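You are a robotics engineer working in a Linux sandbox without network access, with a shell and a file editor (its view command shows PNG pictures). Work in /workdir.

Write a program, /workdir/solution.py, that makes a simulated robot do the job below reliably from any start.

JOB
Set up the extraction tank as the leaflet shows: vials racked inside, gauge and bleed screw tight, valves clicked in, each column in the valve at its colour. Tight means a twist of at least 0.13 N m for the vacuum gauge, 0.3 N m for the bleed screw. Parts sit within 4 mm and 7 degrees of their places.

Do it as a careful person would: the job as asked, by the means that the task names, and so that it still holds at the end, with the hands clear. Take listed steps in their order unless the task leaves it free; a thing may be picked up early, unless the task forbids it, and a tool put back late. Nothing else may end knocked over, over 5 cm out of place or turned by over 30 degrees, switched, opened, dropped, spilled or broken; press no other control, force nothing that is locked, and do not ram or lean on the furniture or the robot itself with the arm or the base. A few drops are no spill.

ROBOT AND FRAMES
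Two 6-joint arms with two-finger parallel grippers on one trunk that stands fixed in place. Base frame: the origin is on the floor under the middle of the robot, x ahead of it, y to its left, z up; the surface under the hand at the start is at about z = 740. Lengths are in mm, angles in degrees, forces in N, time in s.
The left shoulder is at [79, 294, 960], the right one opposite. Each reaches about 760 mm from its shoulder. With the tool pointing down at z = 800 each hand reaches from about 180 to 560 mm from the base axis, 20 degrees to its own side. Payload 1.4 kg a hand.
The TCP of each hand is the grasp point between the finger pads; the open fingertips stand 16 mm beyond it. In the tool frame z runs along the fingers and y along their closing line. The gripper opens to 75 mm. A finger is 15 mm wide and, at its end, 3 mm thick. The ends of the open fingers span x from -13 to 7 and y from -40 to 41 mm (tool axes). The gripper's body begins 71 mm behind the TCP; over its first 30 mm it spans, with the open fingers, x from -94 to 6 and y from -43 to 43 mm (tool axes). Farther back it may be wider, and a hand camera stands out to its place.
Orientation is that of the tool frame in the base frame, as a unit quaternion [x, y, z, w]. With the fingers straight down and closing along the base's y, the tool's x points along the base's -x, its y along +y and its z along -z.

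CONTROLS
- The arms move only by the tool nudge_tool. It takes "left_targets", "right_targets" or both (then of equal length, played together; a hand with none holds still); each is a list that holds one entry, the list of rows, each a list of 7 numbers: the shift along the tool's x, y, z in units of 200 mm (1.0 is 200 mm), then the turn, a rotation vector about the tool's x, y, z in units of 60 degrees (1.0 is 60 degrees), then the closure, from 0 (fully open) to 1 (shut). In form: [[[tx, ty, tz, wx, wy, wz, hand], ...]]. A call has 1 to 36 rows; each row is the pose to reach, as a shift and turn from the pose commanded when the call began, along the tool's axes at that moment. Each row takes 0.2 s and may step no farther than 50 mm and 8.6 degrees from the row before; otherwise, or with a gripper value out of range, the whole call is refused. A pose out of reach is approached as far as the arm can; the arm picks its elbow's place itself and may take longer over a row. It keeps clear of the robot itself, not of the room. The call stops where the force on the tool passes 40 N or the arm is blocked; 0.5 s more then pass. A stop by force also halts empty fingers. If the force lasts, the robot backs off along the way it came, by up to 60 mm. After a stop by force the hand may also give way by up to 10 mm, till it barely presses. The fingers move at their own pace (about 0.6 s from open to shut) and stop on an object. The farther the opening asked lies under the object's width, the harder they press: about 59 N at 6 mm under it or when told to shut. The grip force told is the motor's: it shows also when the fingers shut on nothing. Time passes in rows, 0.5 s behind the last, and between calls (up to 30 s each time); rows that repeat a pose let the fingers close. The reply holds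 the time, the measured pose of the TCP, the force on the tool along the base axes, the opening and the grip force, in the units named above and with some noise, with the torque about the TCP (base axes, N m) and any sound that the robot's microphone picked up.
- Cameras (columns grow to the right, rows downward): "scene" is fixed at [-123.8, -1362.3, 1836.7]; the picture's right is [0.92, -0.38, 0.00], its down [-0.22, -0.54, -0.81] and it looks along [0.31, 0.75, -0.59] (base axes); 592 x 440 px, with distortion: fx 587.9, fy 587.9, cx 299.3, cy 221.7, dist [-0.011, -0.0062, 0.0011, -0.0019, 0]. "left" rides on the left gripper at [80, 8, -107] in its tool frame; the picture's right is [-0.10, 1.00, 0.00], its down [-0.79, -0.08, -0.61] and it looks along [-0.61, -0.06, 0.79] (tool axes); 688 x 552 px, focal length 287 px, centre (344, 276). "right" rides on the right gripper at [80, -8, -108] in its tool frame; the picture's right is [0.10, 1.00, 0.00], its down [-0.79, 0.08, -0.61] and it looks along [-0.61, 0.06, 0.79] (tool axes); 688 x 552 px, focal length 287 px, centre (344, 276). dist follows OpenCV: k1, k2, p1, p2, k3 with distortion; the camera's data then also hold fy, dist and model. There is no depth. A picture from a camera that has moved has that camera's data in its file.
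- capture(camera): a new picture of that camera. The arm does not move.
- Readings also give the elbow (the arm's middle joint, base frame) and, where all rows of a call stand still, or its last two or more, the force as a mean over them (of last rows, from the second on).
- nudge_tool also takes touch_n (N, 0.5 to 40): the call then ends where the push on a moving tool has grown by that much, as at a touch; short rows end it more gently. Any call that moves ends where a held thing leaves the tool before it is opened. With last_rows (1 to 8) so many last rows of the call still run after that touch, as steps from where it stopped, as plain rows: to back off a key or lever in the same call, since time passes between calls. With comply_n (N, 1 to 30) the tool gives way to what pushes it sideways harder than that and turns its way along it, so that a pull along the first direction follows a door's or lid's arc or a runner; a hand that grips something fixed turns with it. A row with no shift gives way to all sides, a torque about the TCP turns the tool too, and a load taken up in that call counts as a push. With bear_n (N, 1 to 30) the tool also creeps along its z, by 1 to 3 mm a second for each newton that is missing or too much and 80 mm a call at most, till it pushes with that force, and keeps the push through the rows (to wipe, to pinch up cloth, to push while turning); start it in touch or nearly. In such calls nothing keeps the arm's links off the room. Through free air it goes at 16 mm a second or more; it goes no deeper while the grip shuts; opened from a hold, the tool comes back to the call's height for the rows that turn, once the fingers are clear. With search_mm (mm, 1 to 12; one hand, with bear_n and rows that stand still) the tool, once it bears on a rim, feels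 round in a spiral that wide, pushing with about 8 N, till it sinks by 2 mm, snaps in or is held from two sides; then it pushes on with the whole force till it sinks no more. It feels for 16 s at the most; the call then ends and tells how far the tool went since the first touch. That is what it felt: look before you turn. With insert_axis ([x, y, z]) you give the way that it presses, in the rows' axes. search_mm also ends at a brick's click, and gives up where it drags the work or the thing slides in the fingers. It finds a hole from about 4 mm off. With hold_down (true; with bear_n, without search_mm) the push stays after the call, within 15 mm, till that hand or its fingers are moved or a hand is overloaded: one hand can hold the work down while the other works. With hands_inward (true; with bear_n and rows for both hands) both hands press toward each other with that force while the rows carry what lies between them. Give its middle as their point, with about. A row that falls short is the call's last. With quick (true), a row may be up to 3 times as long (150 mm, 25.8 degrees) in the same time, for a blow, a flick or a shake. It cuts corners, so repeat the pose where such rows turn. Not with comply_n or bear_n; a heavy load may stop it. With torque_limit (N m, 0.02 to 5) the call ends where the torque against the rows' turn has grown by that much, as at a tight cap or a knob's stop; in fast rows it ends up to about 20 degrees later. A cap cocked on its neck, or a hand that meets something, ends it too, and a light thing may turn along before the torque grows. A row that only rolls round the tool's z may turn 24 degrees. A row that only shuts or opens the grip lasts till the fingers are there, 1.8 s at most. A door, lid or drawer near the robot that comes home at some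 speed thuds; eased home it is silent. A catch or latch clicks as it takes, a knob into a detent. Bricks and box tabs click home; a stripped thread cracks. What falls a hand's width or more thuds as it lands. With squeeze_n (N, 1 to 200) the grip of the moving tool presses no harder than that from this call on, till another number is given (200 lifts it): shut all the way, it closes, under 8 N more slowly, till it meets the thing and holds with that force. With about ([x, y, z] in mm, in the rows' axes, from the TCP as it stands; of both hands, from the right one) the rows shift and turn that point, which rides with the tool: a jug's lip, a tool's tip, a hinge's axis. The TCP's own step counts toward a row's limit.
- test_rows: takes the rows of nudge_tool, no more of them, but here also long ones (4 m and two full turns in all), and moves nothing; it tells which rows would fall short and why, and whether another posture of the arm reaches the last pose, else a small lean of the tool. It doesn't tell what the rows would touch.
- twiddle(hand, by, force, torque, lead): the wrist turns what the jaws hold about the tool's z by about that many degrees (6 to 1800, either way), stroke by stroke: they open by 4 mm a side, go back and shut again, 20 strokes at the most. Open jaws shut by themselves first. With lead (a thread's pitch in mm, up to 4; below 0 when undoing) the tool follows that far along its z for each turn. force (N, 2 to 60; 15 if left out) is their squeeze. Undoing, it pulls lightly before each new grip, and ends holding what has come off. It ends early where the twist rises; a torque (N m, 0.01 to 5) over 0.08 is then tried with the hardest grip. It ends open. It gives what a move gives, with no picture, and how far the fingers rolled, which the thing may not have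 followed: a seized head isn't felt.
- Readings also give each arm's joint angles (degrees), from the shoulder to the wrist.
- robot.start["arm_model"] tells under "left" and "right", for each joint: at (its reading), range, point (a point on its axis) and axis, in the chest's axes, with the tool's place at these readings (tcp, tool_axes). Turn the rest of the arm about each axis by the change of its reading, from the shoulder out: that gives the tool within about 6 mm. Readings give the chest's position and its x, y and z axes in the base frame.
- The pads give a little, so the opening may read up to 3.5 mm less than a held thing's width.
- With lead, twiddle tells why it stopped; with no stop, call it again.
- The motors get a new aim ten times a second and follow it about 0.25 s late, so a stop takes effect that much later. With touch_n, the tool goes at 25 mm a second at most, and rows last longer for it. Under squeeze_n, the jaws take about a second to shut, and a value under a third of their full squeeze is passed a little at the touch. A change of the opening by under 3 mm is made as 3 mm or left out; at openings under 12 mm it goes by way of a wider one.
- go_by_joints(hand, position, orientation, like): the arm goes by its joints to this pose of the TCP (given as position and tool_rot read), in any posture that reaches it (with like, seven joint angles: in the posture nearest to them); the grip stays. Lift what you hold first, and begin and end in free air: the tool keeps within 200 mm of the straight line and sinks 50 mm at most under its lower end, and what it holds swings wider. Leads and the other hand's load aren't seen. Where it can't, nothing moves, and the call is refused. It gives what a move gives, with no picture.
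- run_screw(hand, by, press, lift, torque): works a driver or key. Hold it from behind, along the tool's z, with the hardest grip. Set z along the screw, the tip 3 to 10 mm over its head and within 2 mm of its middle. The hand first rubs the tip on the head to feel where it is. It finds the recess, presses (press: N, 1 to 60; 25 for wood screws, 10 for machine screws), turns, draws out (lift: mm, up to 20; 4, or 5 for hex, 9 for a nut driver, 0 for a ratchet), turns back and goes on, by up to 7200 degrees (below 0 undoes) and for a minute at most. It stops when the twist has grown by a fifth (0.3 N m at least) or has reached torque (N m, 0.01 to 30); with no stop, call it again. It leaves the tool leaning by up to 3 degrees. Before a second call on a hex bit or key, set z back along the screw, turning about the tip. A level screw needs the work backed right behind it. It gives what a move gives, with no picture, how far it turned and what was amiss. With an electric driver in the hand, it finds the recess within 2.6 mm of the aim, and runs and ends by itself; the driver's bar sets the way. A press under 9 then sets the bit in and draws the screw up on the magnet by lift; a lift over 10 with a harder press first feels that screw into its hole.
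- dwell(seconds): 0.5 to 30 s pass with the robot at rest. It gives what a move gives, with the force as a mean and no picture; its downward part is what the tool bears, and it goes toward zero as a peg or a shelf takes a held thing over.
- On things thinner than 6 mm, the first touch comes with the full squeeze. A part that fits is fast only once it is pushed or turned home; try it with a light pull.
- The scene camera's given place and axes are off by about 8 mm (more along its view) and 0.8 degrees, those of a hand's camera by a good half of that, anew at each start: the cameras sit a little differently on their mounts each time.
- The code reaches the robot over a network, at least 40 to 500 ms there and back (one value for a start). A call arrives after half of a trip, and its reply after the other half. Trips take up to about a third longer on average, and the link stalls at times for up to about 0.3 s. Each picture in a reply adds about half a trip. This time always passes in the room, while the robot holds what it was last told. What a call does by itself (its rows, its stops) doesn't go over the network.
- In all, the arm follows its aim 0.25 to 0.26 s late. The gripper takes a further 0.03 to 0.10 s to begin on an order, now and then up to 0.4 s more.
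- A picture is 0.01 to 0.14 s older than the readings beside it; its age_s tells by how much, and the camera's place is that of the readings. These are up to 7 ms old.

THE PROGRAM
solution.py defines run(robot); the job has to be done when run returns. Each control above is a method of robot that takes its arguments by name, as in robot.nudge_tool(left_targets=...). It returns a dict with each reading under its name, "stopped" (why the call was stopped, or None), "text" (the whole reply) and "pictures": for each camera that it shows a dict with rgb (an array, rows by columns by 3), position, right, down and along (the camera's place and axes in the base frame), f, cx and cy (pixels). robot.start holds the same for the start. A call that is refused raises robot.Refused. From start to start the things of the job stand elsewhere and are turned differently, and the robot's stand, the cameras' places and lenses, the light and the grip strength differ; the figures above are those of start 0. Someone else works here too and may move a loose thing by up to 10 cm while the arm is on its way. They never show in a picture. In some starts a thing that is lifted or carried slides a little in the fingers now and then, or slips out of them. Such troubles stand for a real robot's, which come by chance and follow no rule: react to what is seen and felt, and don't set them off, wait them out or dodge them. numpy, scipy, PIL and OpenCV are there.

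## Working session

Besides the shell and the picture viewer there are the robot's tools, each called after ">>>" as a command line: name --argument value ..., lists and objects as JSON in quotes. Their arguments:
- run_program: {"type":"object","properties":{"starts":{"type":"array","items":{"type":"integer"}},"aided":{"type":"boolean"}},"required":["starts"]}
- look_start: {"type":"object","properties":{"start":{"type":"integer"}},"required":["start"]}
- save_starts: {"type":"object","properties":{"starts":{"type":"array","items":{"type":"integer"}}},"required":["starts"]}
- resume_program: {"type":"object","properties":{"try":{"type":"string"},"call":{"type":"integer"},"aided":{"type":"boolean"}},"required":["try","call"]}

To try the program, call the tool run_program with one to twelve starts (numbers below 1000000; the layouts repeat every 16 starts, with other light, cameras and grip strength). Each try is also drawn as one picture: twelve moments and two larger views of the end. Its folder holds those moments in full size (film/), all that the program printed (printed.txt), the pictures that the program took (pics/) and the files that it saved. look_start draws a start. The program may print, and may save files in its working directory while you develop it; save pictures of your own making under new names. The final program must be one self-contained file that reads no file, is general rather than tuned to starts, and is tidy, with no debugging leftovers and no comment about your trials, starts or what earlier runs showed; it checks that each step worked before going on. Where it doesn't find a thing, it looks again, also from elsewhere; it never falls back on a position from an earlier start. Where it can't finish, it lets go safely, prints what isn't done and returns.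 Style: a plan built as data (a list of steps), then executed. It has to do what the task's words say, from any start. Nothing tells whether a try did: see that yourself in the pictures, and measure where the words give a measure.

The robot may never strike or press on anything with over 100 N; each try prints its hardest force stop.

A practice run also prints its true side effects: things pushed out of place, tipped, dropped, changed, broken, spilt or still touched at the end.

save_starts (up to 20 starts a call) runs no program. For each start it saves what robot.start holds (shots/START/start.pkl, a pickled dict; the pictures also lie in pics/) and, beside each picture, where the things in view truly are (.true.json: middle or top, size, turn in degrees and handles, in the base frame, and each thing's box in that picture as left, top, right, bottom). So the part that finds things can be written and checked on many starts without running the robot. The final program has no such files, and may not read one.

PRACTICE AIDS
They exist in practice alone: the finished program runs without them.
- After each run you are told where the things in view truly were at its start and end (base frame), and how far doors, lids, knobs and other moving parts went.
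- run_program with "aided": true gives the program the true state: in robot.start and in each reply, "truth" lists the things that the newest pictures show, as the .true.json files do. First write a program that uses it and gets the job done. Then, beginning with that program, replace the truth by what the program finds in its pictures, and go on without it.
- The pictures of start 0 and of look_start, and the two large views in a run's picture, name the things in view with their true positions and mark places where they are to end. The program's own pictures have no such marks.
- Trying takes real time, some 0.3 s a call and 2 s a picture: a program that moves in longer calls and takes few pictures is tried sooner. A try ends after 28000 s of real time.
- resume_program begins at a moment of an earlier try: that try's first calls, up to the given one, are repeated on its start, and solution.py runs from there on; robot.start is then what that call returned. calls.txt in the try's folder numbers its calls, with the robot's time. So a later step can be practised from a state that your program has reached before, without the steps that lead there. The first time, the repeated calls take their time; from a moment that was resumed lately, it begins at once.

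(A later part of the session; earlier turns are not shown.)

```bash
cd /workdir && cat src/a_motion.py src/b_shapes.py
```

```text
from collections import namedtuple
from functools import cached_property, lru_cache
from itertools import product

import cv2
import numpy as np
from scipy.spatial.transform import Rotation

UP = np.array([0.0, 0.0, 1.0])
BENCH = 740.0
JOINTS = [0, 1, 3, 4, 5, 6]
SPRINGS = np.array([80.0, 80.0, 80.0, 10.0, 10.0, 10.0])     # N m per radian
DEAD_BAND = np.radians([0.43, 0.86, 0.6, 0.6, 0.4, 0.52])    # first guess, refined while moving
BACKLASH = np.radians([0.15, 0.06, 0.0, 0.05, 0.08, 0.06])
LINK_MASSES = [1.5, 1.0, 0.45, 0.4, 0.7]
FULL_OPENING = 75.0


class Trouble(Exception):
    """A step did not work as it should."""


# ---------------------------------------------------------------- geometry

def unit(v):
    v = np.asarray(v, float)
    return v / np.maximum(np.linalg.norm(v, axis=-1, keepdims=True), 1e-12)


def norm(v):
    return float(np.linalg.norm(v))


def cross(a, b):
    return np.array([a[1] * b[2] - a[2] * b[1], a[2] * b[0] - a[0] * b[2], a[0] * b[1] - a[1] * b[0]])


def angle_about(axis, a, b):
    """The turn in radians about a unit axis that takes a toward b."""
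    return np.arctan2(axis @ cross(a, b), a @ b - (a @ axis) * (b @ axis))


def turn(v):
    return cv2.Rodrigues(np.asarray(v, float))[0]


def turn_of(R):
    return Rotation.from_matrix(R).as_rotvec()


def frame(p=(0, 0, 0), R=np.eye(3)):
    T = np.eye(4)
    T[:3, :3], T[:3, 3] = R, p
    return T


def inverse(T):
    return frame(-T[:3, :3].T @ T[:3, 3], T[:3, :3].T)


def apply(T, points):
    return np.asarray(points, float) @ T[:3, :3].T + T[:3, 3]


def shifted(T, d):
    return frame(T[:3, 3] + d, T[:3, :3])


def blend(A, B, s):
    return frame(A[:3, 3] + s * (B[:3, 3] - A[:3, 3]),
                 turn(s * turn_of(B[:3, :3] @ A[:3, :3].T)) @ A[:3, :3])


def gap(A, B):
    """Distance in mm and angle in degrees between two frames."""
    return norm(A[:3, 3] - B[:3, 3]), np.degrees(norm(turn_of(A[:3, :3] @ B[:3, :3].T)))


def spin(degrees):
    return turn([0, 0, np.radians(degrees)])


def heading(v):
    return float(np.degrees(np.arctan2(v[1], v[0])))


def wrap(degrees, period=360.0):
    return (degrees + period / 2) % period - period / 2


def tool(p, yaw=0.0, pitch=0.0):
    """Tool frame that faces along yaw; pitch 0 points down, 90 points level. The pads stay upright."""
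    return frame(p, spin(yaw) @ turn([0, -np.radians(pitch), 0]) @ np.diag([-1.0, 1.0, -1.0]))


# ---------------------------------------------------------------- arms

class Chain:
    """Kinematics of one arm."""

    def __init__(self, model, chest):
        self.at = np.radians(np.array(model["at"])[JOINTS])
        self.low, self.high = np.radians(np.array(model["range"])[JOINTS]).T
        self.points = np.array(model["point"])[JOINTS] + chest
        self.axes = unit(np.array(model["axis"])[JOINTS])
        axes = Rotation.from_matrix(np.array(model["tool_axes"]).T).as_matrix()
        self.home = frame(np.array(model["tcp"]) + chest, axes)
        self.home_wrist = self.points[4] + self.axes[4] * (self.axes[4] @ (self.points[5] - self.points[4]))
        self.wrist = apply(inverse(self.home), self.home_wrist)
        self.low[2] = self.at[2] - angle_about(self.axes[1], *np.diff(self.points[1:4], axis=0))    # elbow straight

    def forward(self, q):
        """The tool frame, and a point on and the direction of each joint's axis."""
        R, t = np.eye(3), np.zeros(3)
        points, axes = np.empty((6, 3)), np.empty((6, 3))
        for j in range(6):
            points[j], axes[j] = R @ self.points[j] + t, R @ self.axes[j]
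            R = R @ turn(self.axes[j] * (q[j] - self.at[j]))
            t = points[j] - R @ self.points[j]
        return frame(t, R) @ self.home, points, axes

    def jacobian(self, q):
        T, points, axes = self.forward(q)
        return np.vstack([np.cross(axes, T[:3, 3] - points).T, axes.T])

    def solve(self, T):
        """Joint angles with the elbow up for a tool frame, whatever their ranges; None if it is too far."""
        (post, shoulder, elbow, knee), (pan, pitch, _, _, bend, roll) = self.points[:4], self.axes
        wrist = apply(T, self.wrist)
        first = angle_about(pan, self.home_wrist - post, wrist - post)
        back = turn(-first * pan)
        R, wrist = back @ T[:3, :3] @ self.home[:3, :3].T, post + back @ (wrist - post)
        fifth = np.arccos(np.clip(pitch @ R @ roll * np.sign(pitch @ cross(roll, bend)), -1, 1)) - self.at[4]
        total = angle_about(pitch, turn(fifth * bend) @ roll, R @ roll)
        sixth = angle_about(roll, pitch, (turn(total * pitch) @ turn(fifth * bend)).T @ R @ pitch)
        span = wrist - turn(total * pitch) @ (self.home_wrist - knee) - shoulder
        upper, lower = elbow - shoulder, knee - elbow
        cosine = (span @ span - upper @ upper - lower @ lower) / (2 * norm(upper) * norm(lower))
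        if abs(cosine) > 1:
            return None
        third = np.arccos(cosine) + self.low[2] - self.at[2]
        second = angle_about(pitch, upper + turn(third * pitch) @ lower, span)
        return wrap(self.at + [first, second, third, total - second - third, fifth, sixth], 2 * np.pi)

    def weight_torques(self, q):
        T, points, axes = self.forward(q)
        centres = np.array([(points[1] + points[2]) / 2, (points[2] + points[3]) / 2,
                            (points[3] + points[4]) / 2, points[4], points[5] + 30 * T[:3, 2]])
        moments = np.array(LINK_MASSES)[:, None] * centres
        torques = np.zeros(6)
        for j in range(1, 6):
            lever = moments[j - 1:].sum(0) - sum(LINK_MASSES[j - 1:]) * points[j]
            torques[j] = -9.81e-3 * (lever[1] * axes[j, 0] - lever[0] * axes[j, 1])
        return torques


class Drive:
    """Moves one arm by joint paths and makes up for its soft, sticky joints."""

    def __init__(self, name, start):
        self.name = name
        self.chain = Chain(start["arm_model"][name], np.array([0.0, 0.0, round(start["chest position"][2])]))
        self.closure = max(0.0, 1 - start[name + "_opening"] / FULL_OPENING)
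        self.q = None
        self.read(start)
        self.lag = np.stack([np.zeros(6), DEAD_BAND], 1)          # per joint: bias and half dead band
        self.lag_cov = np.array([np.diag([0.01 ** 2, (0.4 * w) ** 2]) for w in DEAD_BAND])
        self.anchor()

    def read(self, reply):
        name = self.name
        self.told = frame(reply[name + "_position"], Rotation.from_quat(reply[name + "_tool_rot"]).as_matrix())
        rough = np.radians(np.array(reply[name + "_joint angles"])[JOINTS])
        T = self.chain.forward(rough)[0]
        J = self.chain.jacobian(rough) * np.array([10, 10, 10, 1e3, 1e3, 1e3])[:, None]
        error = np.r_[10 * (self.told[:3, 3] - T[:3, 3]), 1e3 * turn_of(self.told[:3, :3] @ T[:3, :3].T)]
        self.motors = rough + np.linalg.solve(J.T @ J + 1e6 * np.eye(6), J.T @ error)
        self.trail(self.motors if self.q is None else self.q)
        self.opening = reply[name + "_opening"]
        self.grip_force = reply[name + "_grip_force"]
        self.force = np.array(reply[name + "_contact_force"])
        self.torque = np.array(reply[name + "_ft_torque"])

    def trail(self, before):
        """The joints stay where they were before, as far as the gears' backlash lets them."""
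        self.q = np.clip(before, self.motors - BACKLASH, self.motors + BACKLASH)

    def anchor(self):
        """Takes the command to be where the arm is, after a call that moved it by itself."""
        self.aim = self.motors.copy()
        self.way = np.zeros(6)
        self.lag[:, 0] = 0
        self.unsettle(0.015)

    def unsettle(self, radians):
        self.lag_cov[:, 0, 0] += radians ** 2

    def aims(self, path, wrench=None):
        """Commanded joint angles that make the arm follow a path while it pushes with a wrench."""
        out, way, mark = [], self.way.copy(), self.q.copy()
        for k, q in enumerate(path):
            moving = np.abs(q - mark) > np.radians(0.04)
            way[moving] = np.sign(q - mark)[moving]
            mark[moving] = q[moving]
            aim = q + self.lag[:, 0] + self.lag[:, 1] * way
            if wrench is not None:
                aim = aim + self.chain.jacobian(q).T @ (wrench[k] * [1e-3, 1e-3, 1e-3, 1, 1, 1]) / SPRINGS
            out.append(np.clip(aim, self.chain.low + 0.004, self.chain.high - 0.004))
        return out, way

    def learn(self, before):
        """Updates the friction model from where a move through free air has ended."""
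        travel = np.abs(self.q - before).max()
        for j in range(6):
            P = self.lag_cov[j] + np.diag([(0.0012 + 0.012 * min(travel, 1.0)) ** 2, 0.0003 ** 2])
            h = np.array([1.0, self.way[j]])
            gain = P @ h / (h @ P @ h + 0.0006 ** 2)
            self.lag[j] += gain * (self.aim[j] - self.q[j] - h @ self.lag[j])
            self.lag[j, 1] = np.clip(self.lag[j, 1], 0.2 * DEAD_BAND[j], 2.5 * DEAD_BAND[j])
            self.lag_cov[j] = P - np.outer(gain, h @ P)

    def row(self, origin, aim):
        T = origin @ self.chain.forward(aim)[0]
        return [float(v) for v in np.r_[T[:3, 3] / 200, np.degrees(turn_of(T[:3, :3])) / 60, self.closure]]


class Body:
    """Both arms, and the calls that move them."""

    def __init__(self, robot):
        self.robot = robot
        self.drives = {name: Drive(name, robot.start) for name in ("left", "right")}
        self.snaps = 0                            # how often something has been heard to snap in

    def take(self, reply):
        for drive in self.drives.values():
            drive.read(reply)
        self.snaps += any(line.startswith("heard") and ("snap" in line or "click" in line) for line in reply["text"].splitlines())
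        return reply

    def readings(self):
        return {name: (drive.q, drive.opening) for name, drive in self.drives.items()}

    def send(self, aims, **options):
        """Plays commanded joint paths of equal length; says whether they ran to their end."""
        drives = [self.drives[name] for name in aims]
        rows = {drive.name: [] for drive in drives}
        last = {drive.name: drive.aim for drive in drives}
        for k in range(len(aims[drives[0].name])):
            steps = [gap(d.chain.forward(last[d.name])[0], d.chain.forward(aims[d.name][k])[0]) for d in drives]
            parts = int(max(max(mm / 44, degrees / 7.6) for mm, degrees in steps)) + 1
            for name in rows:
                rows[name] += [last[name] + (aims[name][k] - last[name]) * (i + 1) / parts for i in range(parts)]
                last[name] = aims[name][k]
        for first in range(0, len(rows[drives[0].name]), 36):
            targets = {}
            for drive in drives:
                origin = inverse(drive.chain.forward(drive.aim)[0])
                batch = rows[drive.name][first:first + 36]
                targets[drive.name + "_targets"] = [[drive.row(origin, aim) for aim in batch]]
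                drive.aim = batch[-1]
            reply = self.take(self.robot.nudge_tool(**targets, **options))
            if reply["stopped"] or "reach" in reply["text"]:
                for drive in drives:
                    drive.anchor()
                return False
        return True

    def follow(self, paths, wrenches=None, slop=np.inf, **options):
        """Moves along joint paths, one per arm; a miss of under slop mm is put down to the joints' friction."""
        count = max(len(path) for path in paths.values())
        aims, before = {}, {}
        for name, path in paths.items():
            drive = self.drives[name]
            before[name] = drive.q
            aims[name], drive.way = drive.aims(path, (wrenches or {}).get(name))
            aims[name] += [aims[name][-1]] * (count - len(path))
        done = self.send(aims, **options)
        for name, path in paths.items() if done else ():
            drive, came = self.drives[name], before[name].copy()
            for q in path:
                came = np.where(np.abs(q - path[-1]) > np.radians(1), q, came)
            drive.trail(came)
            if gap(drive.told, drive.chain.forward(path[-1])[0])[0] < slop:
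                drive.learn(before[name])
        return done

# ---------------------------------------------------------------- shapes

# Colours of upward faces, as multiples of the bench's colour.
TONES = {
    "black": (0.39, 0.4, 0.42), "hole": (0.18, 0.18, 0.18), "white": (1.45, 1.45, 1.47), "grey": (1.22, 1.25, 1.28),
    "floor": (1.06, 1.14, 1.13), "slate": (0.72, 0.78, 0.88), "teal": (0.53, 0.8, 0.95), "brown": (0.64, 0.42, 0.33),
    "brass": (1.2, 0.93, 0.3), "red": (1.21, 0.47, 0.45), "yellow": (1.41, 1.18, 0.39), "green": (0.44, 0.96, 0.57),
    "blue": (0.43, 0.7, 1.33), "purple": (0.81, 0.53, 1.1), "glass": None,
}
COLOURS = ["red", "yellow", "green", "blue", "purple"]
PITCH = 34.0                                      # between ports, and between the rack's holes
SLOTS = [PITCH * (k - 2) for k in range(5)]
STORES = [48.0 * (k - 2) for k in range(5)]       # holes of the strips that the small parts come in
STUD = 111.6
FACES = [(0, 1, 2), (4, 5, 6), (0, 1, 4), (2, 3, 6), (0, 2, 4), (1, 3, 5)]
SEAMS = [(a, a | bit) for a in range(8) for bit in (1, 2, 4) if not a & bit]


def brick(x, y, z, tone):
    """A box; a single number stands for a half width."""
    x, y = [(-v, v) if np.isscalar(v) else v for v in (x, y)]
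    return np.array([[a, b, c] for a in x for b in y for c in z], float), tone


def rod(radius, z, tone, x=0.0):
    return np.array([x, 0.0, radius, *z]), tone


def walls(x, y, thickness, z, tone):
    return [brick(x, sorted((s * y, s * (y - thickness))), z, tone) for s in (-1, 1)] + \
           [brick(sorted((s * x, s * (x - thickness))), y - thickness, z, tone) for s in (-1, 1)]


def spaced(a, b, step):
    count = max(1, int(round(norm(b - a) / step)))
    return a + (b - a) * ((np.arange(count) + 0.5) / count)[:, None]


class Shape:
    """A rigid thing made of six-sided bricks and of rods along its z."""

    def __init__(self, *solids, shaded_to=-np.inf):
        self.shaded_to = shaded_to                # edges under this height are lost in the thing's own shadow
        bricks = [(data, tone) for data, tone in solids if data.ndim == 2]
        rods = [(data, tone) for data, tone in solids if data.ndim == 1]
        self.corners = np.array([data for data, _ in bricks]).reshape(-1, 8, 3)
        self.rods = np.array([data for data, _ in rods]).reshape(-1, 5)
        self.opaque = np.array([TONES[tone] is not None for _, tone in bricks], bool)
        self.tones = np.array([TONES[tone] for _, tone in bricks + rods if TONES[tone]])
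        a, b, c = (self.corners[:, list(k)] for k in zip(*FACES))
        normals = unit(np.cross(b - a, c - a))
        normals *= np.sign(((a - self.corners.mean(1, keepdims=True)) * normals).sum(2, keepdims=True))
        self.normals, self.offsets = normals, (normals * a).sum(2)
        ends = [self.rods[:, [0, 1, k]] + self.rods[:, [2]] * [x, y, 0]
                for k in (3, 4) for x, y in ((1, 0), (-1, 0), (0, 1), (0, -1))]
        self.extremes = np.vstack([self.corners.reshape(-1, 3)] + ends)
        self.centre = (self.extremes.min(0) + self.extremes.max(0)) / 2
        self.half = self.extremes.max(0) - self.centre
        self.radius = np.linalg.norm(self.extremes - self.centre, axis=1).max()

    def cast(self, eye, rays):
        """For each unit ray from the eye: how far it goes, and the tone and the normal of what it hits."""
        reach, normals = [], []
        if self.opaque.any():
            faces = self.normals[self.opaque]
            slope = (rays @ faces.reshape(-1, 3).T).reshape(len(rays), -1, 6)
            t = (self.offsets[self.opaque] - faces @ eye) / np.where(np.abs(slope) < 1e-9, 1e-9, slope)
            entering = np.where(slope < 0, t, -np.inf)
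            near = entering.max(2)
            reach.append(np.where((near > 0) & (near < np.where(slope >= 0, t, np.inf).min(2)), near, np.inf))
            normals.append(faces[np.arange(len(faces)), entering.argmax(2)])
        if len(self.rods):
            start, flat = eye[:2] - self.rods[:, :2], rays[:, :2]
            a, b = (flat ** 2).sum(1, keepdims=True) + 1e-12, flat @ start.T
            square = b ** 2 - a * ((start ** 2).sum(1) - self.rods[:, 2] ** 2)
            root = np.sqrt(np.maximum(square, 0))
            caps = (self.rods[:, 3:] - eye[2]) / np.where(np.abs(rays[:, 2]) < 1e-9, 1e-9, rays[:, 2])[:, None, None]
            side = (-b - root) / a
            near, far = np.maximum(side, caps.min(2)), np.minimum((-b + root) / a, caps.max(2))
            reach.append(np.where((square > 0) & (near > 0) & (near < far), near, np.inf))
            radial = np.dstack([(start + side[..., None] * flat[:, None]) / self.rods[:, 2:3], np.zeros_like(side)])
            normals.append(np.where((side < near)[..., None], -np.sign(rays[:, 2])[:, None, None] * UP, radial))
        reach = np.hstack(reach)
        rows, first = np.arange(len(rays)), reach.argmin(1)
        return reach[rows, first], self.tones[first], np.concatenate(normals, 1)[rows, first]

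    def edges(self, eye, step):
        """Points and directions of the edges and outlines that may show from the eye."""
        points, directions = [], []
        for corners, normals, offsets in zip(*(a[self.opaque] for a in (self.corners, self.normals, self.offsets))):
            facing = np.abs(corners @ normals.T - offsets)[:, normals @ eye > offsets] < 1e-3
            flat = abs(corners[1, 2] - corners[0, 2]) < 0.2
            for a, b in SEAMS:
                if (facing[a] & facing[b]).any() and (a & b & 1 or not flat):
                    points.append(spaced(corners[a], corners[b], step))
                    directions.append(np.tile(unit(corners[b] - corners[a]), (len(points[-1]), 1)))
        for x, y, radius, low, high in self.rods:
            angles = np.linspace(0, 2 * np.pi, max(8, int(2 * np.pi * radius / step)), endpoint=False)
            ring = np.c_[np.cos(angles), np.sin(angles), 0 * angles]
            for z in ([high] if high - low < 0.2 else [low, high]):
                points.append([x, y, z] + radius * ring)
                directions.append(np.cross(UP, ring))
            away = eye[:2] - [x, y]
            if high - low > 1 and norm(away) > radius:
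                for sign in (-1, 1):
                    angle = np.arctan2(away[1], away[0]) + sign * np.arccos(radius / norm(away))
                    foot = np.array([x + radius * np.cos(angle), y + radius * np.sin(angle), low])
                    points.append(spaced(foot, foot + (high - low) * UP, step))
                    directions.append(np.tile(UP, (len(points[-1]), 1)))
        points, directions = np.vstack(points), np.vstack(directions)
        return points[points[:, 2] > self.shaded_to], directions[points[:, 2] > self.shaded_to]

    @cached_property
    def cloud(self):
        """Points on the surface, a few millimetres apart."""
        points = []
        for corners in self.corners:
            for a, b, c in FACES:
                u, v = corners[b] - corners[a], corners[c] - corners[a]
                s, t = (w.reshape(-1, 1) for w in np.meshgrid(*(np.linspace(0, 1, int(norm(w) / 8) + 2) for w in (u, v))))
                points.append(corners[a] + s * u + t * v + s * t * (corners[b | c] - corners[b] - v))
        for x, y, radius, low, high in self.rods:
            s, t = np.meshgrid(np.linspace(0, 2 * np.pi, int(0.8 * radius) + 6, endpoint=False),
                               np.linspace(low, high, int((high - low) / 8) + 2))
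            points.append(np.c_[x + radius * np.cos(s.ravel()), y + radius * np.sin(s.ravel()), t.ravel()])
        points = np.vstack(points)
        return points[np.unique(np.round(points / 1.5), axis=0, return_index=True)[1]]

    def distance(self, points):
        """How far each point is from the shape at least; below zero inside."""
        found = [np.full(len(points), np.inf)]
        if len(self.corners):
            beyond = (points @ self.normals.reshape(-1, 3).T).reshape(len(points), -1, 6) - self.offsets
            found.append(beyond.max(2).min(1))
        for x, y, radius, low, high in self.rods:
            found.append(np.maximum(np.hypot(points[:, 0] - x, points[:, 1] - y) - radius,
                                    np.maximum(low - points[:, 2], points[:, 2] - high)))
        return np.min(found, 0)


def decal(z):
    return z, z + 0.1


SHAPES = {
    "tank": Shape(brick(142, 50, (0, 7), "black"), brick(130.2, 39, (7, 12.7), "floor"),
                  *walls(130, 39, 7, (12.7, 92), "glass"), *walls(130.4, 39.2, 7.5, (92, 92.7), "black")),
    "rack": Shape(brick(121, 30, (0, 2.8), "teal"), brick(99.8, 14, (2.8, 9.2), "teal"), brick(99.8, 14, (32, 51.7), "teal"),
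                  *[brick(sorted((92.4 * s, 99.8 * s)), 14, (9.2, 32), "teal") for s in (-1, 1)],
                  *[brick(sorted((92.4 * s, 99.8 * s)), 9.6, (51.7, 69.3), "teal") for s in (-1, 1)]),
    "lid": Shape(brick(122, 31, (0, 6), "black"), brick(130, 39, (6, 11.9), "grey"), brick(126, 15.1, (11.9, 25.6), "grey"),
                 *[brick((x - 12, x + 12), y, decal(11.9), colour)
                   for x, colour in zip(SLOTS, COLOURS) for y in ((-35, -19), (19, 35))],
                 *[rod(3.3, decal(25.6), "hole", x) for x in SLOTS],
                 *[rod(4.8, (25.6, 37), "grey", x) for x in (-STUD, STUD)], shaded_to=10),
    "strip": Shape(brick(117.8, 16, (0, 14), "slate"), *[rod(3.8, decal(14), "hole", x) for x in STORES]),
    "tray": Shape(brick(117.8, 19, (0, 24.3), "slate")),
    "vial": Shape(rod(7.4, (0, 66), "brown"), rod(6.3, decal(66), "hole")),
    "gauge": Shape(rod(9.3, (0, 14.5), "brass"), rod(20, (14.5, 33), "black"), rod(18.2, decal(33), "white")),
    "screw": Shape(rod(9.1, (0, 13.3), "brass"), rod(13, (13.3, 26), "brass")),
    "valve": Shape(rod(3.1, (0, 10), "white"), rod(5.6, (10, 18), "black"), rod(7.2, (18, 32), "black"),
                   rod(3.8, decal(32), "hole")),
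    **{colour: Shape(rod(3, (0, 10), "white"), rod(7.4, (10, 23), "white"), rod(7.4, (23, 54.5), colour),
                     rod(7.4, (54.5, 67.7), "white"), rod(9.6, (67.7, 70), "white")) for colour in COLOURS},
}

TRUNK = Shape(brick((-65, 158), 428, (780, 855), "black"), brick((-70, 10), 40, (855, 1500), "black"),
              *[brick((0, 120), (y - 55, y + 55), (855, 1030), "black") for y in (-300, 300)])

# Cuts through a finger along the tool's z: z, front x, back x, thickness.
FINGER = np.array([[16, 4, -3, 2], [13, 6.5, -6.3, 2.5], [6, 6.5, -12.5, 3.7], [-2, 6.5, -19.1, 5.2],
                   [-12, 6.5, -25.3, 6.8], [-27, 6.5, -34.8, 12.9], [-42, 6.5, -45, 19.3], [-71, 6.5, -94, 24]])


@lru_cache(maxsize=None)
def gripper(opening, side):
    """The hand in its tool frame; side is 1 for the left hand and -1 for the right."""
    fingers = [(np.array([[cut[1 + a], sign * (opening / 2 + b * cut[3]), cut[0]]
                          for a in (0, 1) for b in (0, 1) for cut in pair]), "black")
               for sign in (-1, 1) for pair in zip(FINGER, FINGER[1:])]
    return Shape(*fingers, brick((-94, 7), max(43, opening / 2 + 22), (-101, -71), "black"),
                 brick((-80, 2), opening / 2 + 1, (-71, -62), "black"),
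                 rod(33, (-215, -101), "black", -44), brick((69, 92), (-8 * side - 12, -8 * side + 12), (-125, -96), "glass"),
                 brick((-15, 80), 12, (-143, -120), "glass"))
```

```bash
cd /workdir && cat src/c_sight.py
```

```text
# ---------------------------------------------------------------- what is believed

class Thing:
    """A part, or a camera: its frame within its parent, which is a hand, another thing or nothing."""

    def __init__(self, kind, slot):
        self.kind, self.slot = kind, slot
        self.name = kind + " column" * (kind in COLOURS)
        self.shape = SHAPES.get(kind)
        self.local, self.parent = None, None
        self.lost = self.shape is not None
        self.sunk_to = 0.0                        # the height up to which a holder hides it
        self.failed = []                          # the hands and grips with which it could not be brought

    def pose(self):
        return self.local if self.parent is None else self.parent.pose() @ self.local

    def middle(self):
        return apply(self.pose(), self.shape.centre)

    def root(self):
        return self if self.parent is None else self.parent.root()

    def twists(self):
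        """How the frame moves (at the base's origin) with each uncertain number."""
        J, R = np.zeros((6, UNKNOWNS)), np.eye(3)
        if self.parent is not None:
            J, R = self.parent.twists(), self.parent.pose()[:3, :3]
        J[:, self.slot] = carried(-self.pose()[:3, 3]) @ np.kron(np.eye(2), R)
        return J

    def correct(self, step):
        self.local = twisted(self.local, step, self.local[:3, 3])


class Hand:
    """The true tool frame of an arm. Its errors: 6 joint offsets, 6 of play, 2 of sag and 5 of the shoulder's place."""

    def __init__(self, drive, slot):
        self.drive, self.name, self.chain, self.slot = drive, drive.name, drive.chain, slot
        self.side = 1 if self.name == "left" else -1
        self.errors = np.r_[np.zeros(12), SAG, np.zeros(5)]
        self.q, self.opening = drive.q, drive.opening
        self.parent = self.camera = self.held = self.gripped = self.source = self.grey = None
        self.cache = (None, None)

    @property
    def shape(self):
        return gripper(round(self.opening), self.side)

    def effects(self, q):
        torques = self.chain.weight_torques(q)
        return np.c_[np.eye(6), np.eye(6), torques * [0, 1, 1, 0, 0, 0], torques * [0, 0, 0, 1, 1, 1]]

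    def base(self):
        return twisted(np.eye(4), np.r_[self.errors[14:], 0], self.chain.points[0])

    def forward(self, q):
        """The true tool frame and joint axes for a reading."""
        T, points, axes = self.chain.forward(q + self.effects(q) @ self.errors[:14])
        base = self.base()
        return base @ T, apply(base, points), axes @ base[:3, :3].T

    def solve(self, T, exact=True):
        """The reading at which the tool truly has a frame; None if it is out of reach."""
        true = self.chain.solve(inverse(self.base()) @ T)
        if true is None:
            return None
        q = true - self.errors[:6]
        if exact:
            q = true - self.effects(q) @ self.errors[:14]
        return q if self.leeway(q) > 0 else None

    def leeway(self, q):
        """How many degrees the tightest joint has left, as it is read and as it truly stands."""
        offsets = self.errors[:6]
        return np.degrees(min((q + np.minimum(offsets, 0) - self.chain.low - STAY_OFF).min(),
                              (self.chain.high - STAY_OFF * [1, 1, 0, 1, 1, 1] - q - np.maximum(offsets, 0)).min()))

    def state(self):
        key = self.q.tobytes() + self.errors.tobytes()
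        if key != self.cache[0]:
            self.cache = key, self.forward(self.q)
        return self.cache[1]

    def pose(self):
        return self.state()[0]

    def root(self):
        return self

    def twists(self):
        _, points, axes = self.state()
        J = np.zeros((6, UNKNOWNS))
        J[:, self.slot] = np.c_[np.vstack([np.cross(points, axes).T, axes.T]) @ self.effects(self.q),
                                carried(-points[0])[:, :5]]
        return J

    def correct(self, step):
        self.errors = self.errors + step


ARM_ERRORS = 19
UNKNOWNS = 2 * ARM_ERRORS + 6 * 26
COARSE = 4                                        # pixels to one of a rendering
PLAY = np.radians([0.07, 0.06, 0.08, 0.12, 0.1, 0.1])
STAY_OFF = np.radians([2, 2, 10, 1.5, 20, 1.5])    # from the joints' ends and from singular postures
SAG = np.radians([0.03, 0.45])                    # per N m, of the big and of the small joints


def carried(offset):
    """Takes a twist to a point that lies at an offset from its own."""
    M = np.eye(6)
    M[:3, 3:] = np.cross(offset, np.eye(3))
    return M


def twisted(T, twist, centre):
    R = turn(twist[3:])
    return frame(centre + twist[:3] + R @ (T[:3, 3] - centre), R @ T[:3, :3])


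def spread(mm, degrees):
    """Covariance of a twist from its standard deviations along and about each axis."""
    return np.diag(np.r_[np.broadcast_to(mm, 3), np.radians(np.broadcast_to(degrees, 3))] ** 2)


class Belief:
    """A Kalman filter over the arms' errors, the cameras' mounts and the poses of all parts."""

    def __init__(self, body, pictures):
        self.cov = np.zeros((UNKNOWNS, UNKNOWNS))
        self.hands = {name: Hand(drive, slice(ARM_ERRORS * k, ARM_ERRORS * (k + 1)))
                      for k, (name, drive) in enumerate(body.drives.items())}
        self.things = []
        self.area = None                          # the corners of the part of the bench that the job takes up
        for name, hand in self.hands.items():
            picture = pictures[name]
            axes = Rotation.from_matrix(np.c_[picture["right"], picture["down"], picture["along"]]).as_matrix()
            hand.camera = self.add("camera")
            hand.camera.local, hand.camera.parent = inverse(hand.drive.told) @ frame(picture["position"], axes), hand
        self.forget_arms()

    def add(self, kind):
        first = 2 * ARM_ERRORS + 6 * len(self.things)
        self.things.append(Thing(kind, slice(first, first + 6)))
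        return self.things[-1]

    def known(self):
        return [thing for thing in self.things if thing.shape and not thing.lost]

    def other(self, hand):
        return self.hands["right" if hand.name == "left" else "left"]

    def reset(self, block, cov):
        self.cov[block.slot, :] = self.cov[:, block.slot] = 0
        self.cov[block.slot, block.slot] = cov

    def forget_arms(self):
        for hand in self.hands.values():
            self.reset(hand, np.diag(np.r_[np.radians([0.8, 0.8, 0.8, 2.8, 1.6, 2.2]), PLAY, 0.6 * SAG,
                                           13, 4, 4, np.radians([0.4, 0.8])] ** 2))
            self.reset(hand.camera, spread([6, 5, 7], 0.6))

    def put(self, thing, T, cov, parent=None, pivot=None):
        """Sets a pose anew; cov is about the pivot and along the parent's axes."""
        thing.local, thing.parent, thing.lost = T if parent is None else inverse(parent.pose()) @ T, parent, False
        self.reset(thing, 0.0)
        self.loosen(thing, cov, thing.middle() if pivot is None else pivot)

    def loosen(self, thing, cov, pivot):
        R = np.eye(3) if thing.parent is None else thing.parent.pose()[:3, :3]
        M = carried((thing.pose()[:3, 3] - pivot) @ R)
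        self.cov[thing.slot, thing.slot] += M @ cov @ M.T

    def advance(self, readings):
        """Takes new joint readings and openings; the play fades with the way gone."""
        for name, (q, opening) in readings.items():
            hand = self.hands[name]
            kept = np.exp(-np.abs(q - hand.q).max() / 0.5)
            play = slice(hand.slot.start + 6, hand.slot.start + 12)
            self.cov[play, :] *= kept
            self.cov[:, play] *= kept
            self.cov[play, play] += np.diag(PLAY ** 2 * (1 - kept ** 2))
            hand.errors = hand.errors * np.r_[np.ones(6), np.full(6, kept), np.ones(7)]
            hand.q, hand.opening = q, opening

    def link(self, thing, seer):
        """How a thing's middle moves against another frame with each uncertain number."""
        return carried(apply(thing.pose(), thing.shape.centre)) @ (thing.twists() - seer.twists())

    def doubt(self, thing, seer):
        H = self.link(thing, seer)
        return H @ self.cov @ H.T

    def slack(self, hand, point):
        """How unsure it is where a point by the known things lies, as a hand's camera sees it."""
        anchors = [thing.twists() for thing in self.known() if thing.parent is None][:1]
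        H = carried(point) @ (hand.camera.twists() - sum(anchors))
        return H @ self.cov @ H.T

    def scene(self, without=None):
        things = self.known() + list(self.hands.values())
        return [(thing.shape, thing.pose()) for thing in things if thing is not without] + [(TRUNK, np.eye(4))]

    def rendering(self, view):
        """Coarse pictures of the depth, the colour and the number of the known things in a view."""
        self.advance(view.readings)
        eye = view.hand.camera.pose()
        grid = np.dstack(np.meshgrid(*(np.arange(0, n, COARSE) + (COARSE - 1) / 2 for n in view.size)))
        rays = view.rays(eye, grid.reshape(-1, 2))
        reach, colour, owner = cast(self.scene(), eye[:3, 3], rays)
        depth = (reach * (rays @ eye[:3, 2])).astype(np.float32).reshape(grid.shape[:2])
        near = cv2.erode(depth, np.ones((5, 5)))
        return np.where(near < 135, near, depth), colour.reshape(*depth.shape, 3).astype(np.float32), owner.reshape(depth.shape)

    def misfit(self, fit):
        """The twist from where a fit saw its thing to where it is believed to be."""
        now, seen = fit.thing.pose(), fit.camera.pose() @ fit.relative
        centre = fit.thing.shape.centre
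        return np.r_[apply(now, centre) - apply(seen, centre), turn_of(now[:3, :3] @ seen[:3, :3].T)]

    def surprise(self, fit):
        """Squared Mahalanobis distance between a fit and the belief."""
        weight, pull = fit.information()
        pull = pull - weight @ self.misfit(fit)
        return float(pull @ np.linalg.pinv(weight + weight @ self.doubt(fit.thing, fit.camera) @ weight, 1e-13) @ pull)

    def update(self, fit):
        total = np.zeros(UNKNOWNS)
        for _ in range(4):
            weight, pull = fit.information()
            H = self.link(fit.thing, fit.camera)
            gain = self.cov @ H.T @ np.linalg.inv(np.eye(6) + weight @ H @ self.cov @ H.T)
            step = gain @ (pull - weight @ (self.misfit(fit) - H @ total)) - total
            total += step
            for block in [*self.hands.values(), *self.things]:
                if block.parent is not None or block.shape is not None and step[block.slot].any():
                    block.correct(step[block.slot])
            if norm((H @ step) * [1, 1, 1, 200, 200, 200]) < 1:
                break
        self.cov -= gain @ weight @ H @ self.cov
        self.cov = (self.cov + self.cov.T) / 2


# ---------------------------------------------------------------- pictures

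class View:
    """One picture of a hand camera, in multiples of the bench's colour."""

    def __init__(self, belief, hand, picture, readings):
        self.hand, self.readings = hand, readings
        self.focal, self.middle = picture["f"], np.array([picture["cx"], picture["cy"]]) - 0.5
        rgb = cv2.GaussianBlur(np.asarray(picture["rgb"], np.float32), (0, 0), 0.7)
        self.size = np.array(rgb.shape[1::-1])
        belief.advance(readings)
        pixels = np.dstack(np.meshgrid(*(np.arange(6, n, 12) for n in self.size))).reshape(-1, 2)
        eye, rays = self.eye()[:3, 3], self.rays(self.eye(), pixels)
        reach = (BENCH - eye[2]) / np.minimum(rays[:, 2], -1e-3)
        bare = (reach < 450) & within_reach(eye + reach[:, None] * rays) & np.isinf(cast(belief.scene(), eye, rays)[0])
        if bare.sum() > 200 or hand.grey is None:
            hand.grey = commonest(rgb[pixels[bare, 1], pixels[bare, 0]], hand.grey)
        self.image = rgb / hand.grey.astype(np.float32)

    def eye(self):
        """The camera's frame when the picture was taken, by what is now known of the arm."""
        return self.hand.forward(self.readings[self.hand.name][0])[0] @ self.hand.camera.local

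    def project(self, camera, points):
        local = (points - camera[:3, 3]) @ camera[:3, :3]
        pixels = self.middle + self.focal * local[..., :2] / np.maximum(local[..., 2:], 1.0)
        return pixels, local

    def rays(self, camera, pixels):
        return unit(np.c_[(pixels - self.middle) / self.focal, np.ones(len(pixels))]) @ camera[:3, :3].T

    def inside(self, pixels, border=4):
        return ((pixels >= border) & (pixels <= self.size - 1 - border)).all(-1)


def sample(image, pixels):
    return cv2.remap(image, pixels.astype(np.float32), None, cv2.INTER_LINEAR, borderMode=cv2.BORDER_REPLICATE)


def commonest(colours, guess=None):
    grey = np.percentile(colours, 60, axis=0) if guess is None else guess
    for width in (0.35, 0.25, 0.15, 0.1):
        near = np.abs(colours / grey - 1).max(1) < width
        grey = np.median(colours[near], axis=0) if near.any() else grey
    return grey


def within_reach(places):
    return (places[:, 0] > 130) & (places[:, 0] < 780) & (np.abs(places[:, 1]) < 720)


def cast(scene, eye, rays):
    """Distance, colour and place in the scene (a list of shapes with frames) of what each ray hits."""
    reach, colour, owner = np.full(len(rays), np.inf), np.ones((len(rays), 3)), np.full(len(rays), -1)
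    for k, (shape, T) in enumerate(scene):
        to = apply(T, shape.centre) - eye
        near = np.flatnonzero(to @ to - np.maximum(rays @ to, 0) ** 2 < shape.radius ** 2)
        if len(near):
            t, tone, normal = shape.cast(apply(inverse(T), eye), rays[near] @ T[:3, :3])
            first = t < reach[near]
            near = near[first]
            reach[near], owner[near] = t[first], k
            colour[near] = tone[first] * (0.67 + 0.33 * normal[first] @ T[2, :3])[:, None]
    return reach, colour, owner


class Fit:
    """Fits the edges of a thing to a picture, starting from a pose with a given doubt."""

    def __init__(self, view, thing, T, doubt, others):
        self.view, self.thing, self.others = view, thing, others
        self.camera = view.hand.camera
        self.eye = self.camera.pose()
        self.T, self.moved = T, np.zeros(6)
        self.support = self.amount = 0.0
        self.doubt = doubt + spread(0.3, 0.1)
        if self.outline() and (not self.search() or self.outline()):
            self.refine()
        self.relative = inverse(self.eye) @ self.T

    def outline(self):
        """Chooses the edge points that show, each with the step of colour expected across it."""
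        view, shape, eye = self.view, self.thing.shape, self.eye[:3, 3]
        scale = norm(apply(self.T, shape.centre) - eye) / view.focal
        points, directions = shape.edges(apply(inverse(self.T), eye), scale * (2.2 if shape.radius < 60 else 5))
        points, directions = apply(self.T, points), directions @ self.T[:3, :3].T
        pixels, local = view.project(self.eye, points)
        along = view.project(self.eye, points + directions)[0] - pixels
        keep = view.inside(pixels) & (local[:, 2] > 30) & (np.linalg.norm(along, axis=1) * scale > 0.25)
        points, pixels, across = points[keep], pixels[keep], unit(along[keep])[:, ::-1] * [1, -1]
        if len(points) < 8:
            return False
        offsets = np.array([0, -1.4, 1.4])[:, None, None]
        scene = [(shape, self.T)] + self.others
        reach, colour, owner = (a.reshape(3, len(points), -1) for a in
                                cast(scene, eye, view.rays(self.eye, (pixels + offsets * across).reshape(-1, 2))))
        depth = np.linalg.norm(points - eye, axis=1)
        wide = cast(self.others, eye, view.rays(self.eye, (pixels + 2.5 * offsets[1:] * across).reshape(-1, 2)))[0]
        self.expect(colour[1], colour[2])
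        keep = (reach[0, :, 0] > depth - 0.8) & (wide.reshape(2, -1).min(0) > depth - 6) & (self.size > 1.5)
        keep &= (owner[1:, :, 0] == 0).any(0) & (points[:, 2] > self.thing.sunk_to)
        self.points, self.across = apply(inverse(self.T), points[keep]), across[keep]
        self.expect(colour[1, keep], colour[2, keep])
        return keep.sum() >= 8

    def expect(self, before, after):
        """Sets the steps of colour in a measure that makes little of light and shade on either side."""
        sides = np.stack([before, after], 2)
        self.whiten = np.linalg.inv(np.linalg.cholesky(0.065 ** 2 * np.eye(3) + 0.1 ** 2 * sides @ sides.transpose(0, 2, 1)))
        step = np.einsum("nij,nj->ni", self.whiten, after - before)
        self.contrast, self.size = unit(step), np.linalg.norm(step, axis=1)
        self.worth, self.brighter = np.minimum(self.size / 4, 1), np.sign((after - before).sum(1))

    def profiles(self, offsets):
        """How sharply the colour steps as expected, at offsets across each edge; and the edges' leverage."""
        points = apply(self.T, self.points)
        pixels, local = self.view.project(self.eye, points)
        lever = np.c_[self.across, -(self.across * local[:, :2]).sum(1) / local[:, 2]] * self.view.focal / local[:, 2:]
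        lever = lever @ self.eye[:3, :3].T
        lever = np.c_[lever, np.cross(points - apply(self.T, self.thing.shape.centre), lever)]
        if offsets is None:
            return lever
        places = pixels[:, None] + offsets[:, None] * self.across[:, None]
        half = 0.8 * self.across[:, None]
        steps = (sample(self.view.image, places + half) - sample(self.view.image, places - half)) @ self.whiten.transpose(0, 2, 1)
        along = np.einsum("ntc,nc->nt", steps, self.contrast)
        stray = np.sqrt(np.maximum((steps ** 2).sum(2) - along ** 2, 0))
        return np.maximum(along - 0.4 * stray, 0) * self.view.inside(places, 1), lever

    def shift(self, twist):
        self.T = twisted(self.T, twist, apply(self.T, self.thing.shape.centre))
        self.moved += twist

    def search(self):
        """Tries many poses within the doubt; says whether the best lies well off the first."""
        root = np.linalg.cholesky(self.doubt + 1e-12 * np.eye(6))
        width = np.percentile(np.linalg.norm(self.profiles(None) @ root, axis=1), 90)
        if width < 0.7:
            return False
        span = min(3 * width + 2, 60)
        step = 0.5 if span < 12 else 1.0
        offsets = np.arange(-span, span, step)
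        strength, lever = self.profiles(offsets)
        strength = (strength / (strength + 0.12 * self.size[:, None])).astype(np.float32)
        strength *= self.worth[:, None] * 60 / self.worth.sum()
        some = slice(None, None, len(lever) // 300 + 1)
        strength, lever = strength[some] * some.step, lever[some] @ root
        random = np.random.default_rng(0)
        best, scatter = np.zeros((1, 6)), 1.2
        while True:
            blur = max(0.25 * scatter * width, 0.5)
            smooth = cv2.GaussianBlur(strength, (2 * int(3 * blur / step) + 1, 1), blur / step) * max(1.0, blur / 1.2)
            tries = np.vstack([best, best[random.integers(len(best), size=700)] + scatter * random.normal(size=(700, 6))])
            at = np.clip((tries @ lever.T + span) / step + 0.5, 0, len(offsets) - 1).astype(int)
            score = smooth[np.arange(len(lever)), at].sum(1) - 0.25 * (tries ** 2).sum(1)
            best = tries[np.argsort(-score)[:12]]
            if scatter * width < 0.8:
                break
            scatter *= 0.6
        self.shift(root @ best[0])
        return np.abs(lever @ best[0]).max() > 2

    def refine(self):
        offsets = np.arange(-3, 3.01, 0.5)
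        prior = np.linalg.inv(self.doubt)
        for window in (1.6, 1.2, 1.0, 0.8):
            strength, lever = self.profiles(offsets)
            rows = np.arange(len(strength))
            peak = np.clip((strength * np.exp(-0.5 * (offsets / (1.5 * window)) ** 2)).argmax(1), 2, len(offsets) - 3)
            for _ in range(2):
                peak = np.clip(peak + np.sign(strength[rows, peak + 1] - strength[rows, peak - 1]).astype(int)
                               * (np.maximum(strength[rows, peak + 1], strength[rows, peak - 1]) > strength[rows, peak]),
                               1, len(offsets) - 2)
            before, top, after = (strength[rows, peak + k] for k in (-1, 0, 1))
            error = offsets[peak] + 0.25 * (after - before) / np.maximum(2 * top - before - after, 1e-6)
            sure = np.clip((top - 0.12) / (0.14 * self.size), 0, 1) * (top >= np.maximum(before, after))
            error = np.clip(error, -3, 3)
            weights = sure * self.worth / (1 + (error / window) ** 2) ** 2 / 0.6 ** 2
            # Blur lets bright parts swell into dark ones; that shared shift is left out of the fit.
            swell = self.brighter * weights / np.sqrt(weights.sum() + 1 / 0.25 ** 2)
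            self.weight = lever.T @ (weights[:, None] * lever) - np.outer(swell @ lever, swell @ lever)
            self.pull = lever.T @ (weights * error) - (swell @ lever) * (swell @ error)
            step = np.linalg.solve(self.weight + prior, self.pull - prior @ self.moved)
            self.shift(step)
            self.pull -= self.weight @ step
        self.errors, self.sure = error - lever @ step, sure
        worth = self.worth ** 2
        self.amount = worth.sum()
        self.support = float((worth * sure * (np.abs(self.errors) < 1.2)).sum() / worth.sum())

    def information(self):
        """The fit as a quadratic in the thing's twist, no sharper than the shapes are true."""
        R = np.kron(np.eye(2), self.camera.pose()[:3, :3] @ self.eye[:3, :3].T)
        soften = np.linalg.inv(np.eye(6) + self.weight @ spread(0.2, 10 / self.thing.shape.radius))
        return R @ soften @ self.weight @ R.T, R @ soften @ self.pull


class FingerFit(Fit):
    """Fits the outline of a hand's own open fingers, which tells how its camera is mounted."""

    def outline(self):
        hand, points, across = self.thing, [], []
        for sign in (-1, 1):
            outer = np.c_[FINGER[:, 1], sign * (hand.opening / 2 + FINGER[:, 3]), FINGER[:, 0]]
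            inner = np.c_[FINGER[:, 2], np.full(len(FINGER), sign * hand.opening / 2), FINGER[:, 0]]
            for line, outward in ((outer[1:-1], sign), (inner[1:-2], -sign)):
                for a, b in zip(line, line[1:]):
                    points.append(spaced(a, b, 1.5))
                    ends = self.view.project(self.eye, apply(self.T, [a, b, a + [0, outward, 0]]))[0]
                    normal = unit(ends[1] - ends[0])[::-1] * [1, -1]
                    across.append(np.tile(normal * np.sign(normal @ (ends[2] - ends[0])), (len(points[-1]), 1)))
        self.points, self.across = np.vstack(points), np.vstack(across)
        self.expect(np.full((len(self.points), 3), 0.4), np.ones((len(self.points), 3)))
        return True
```

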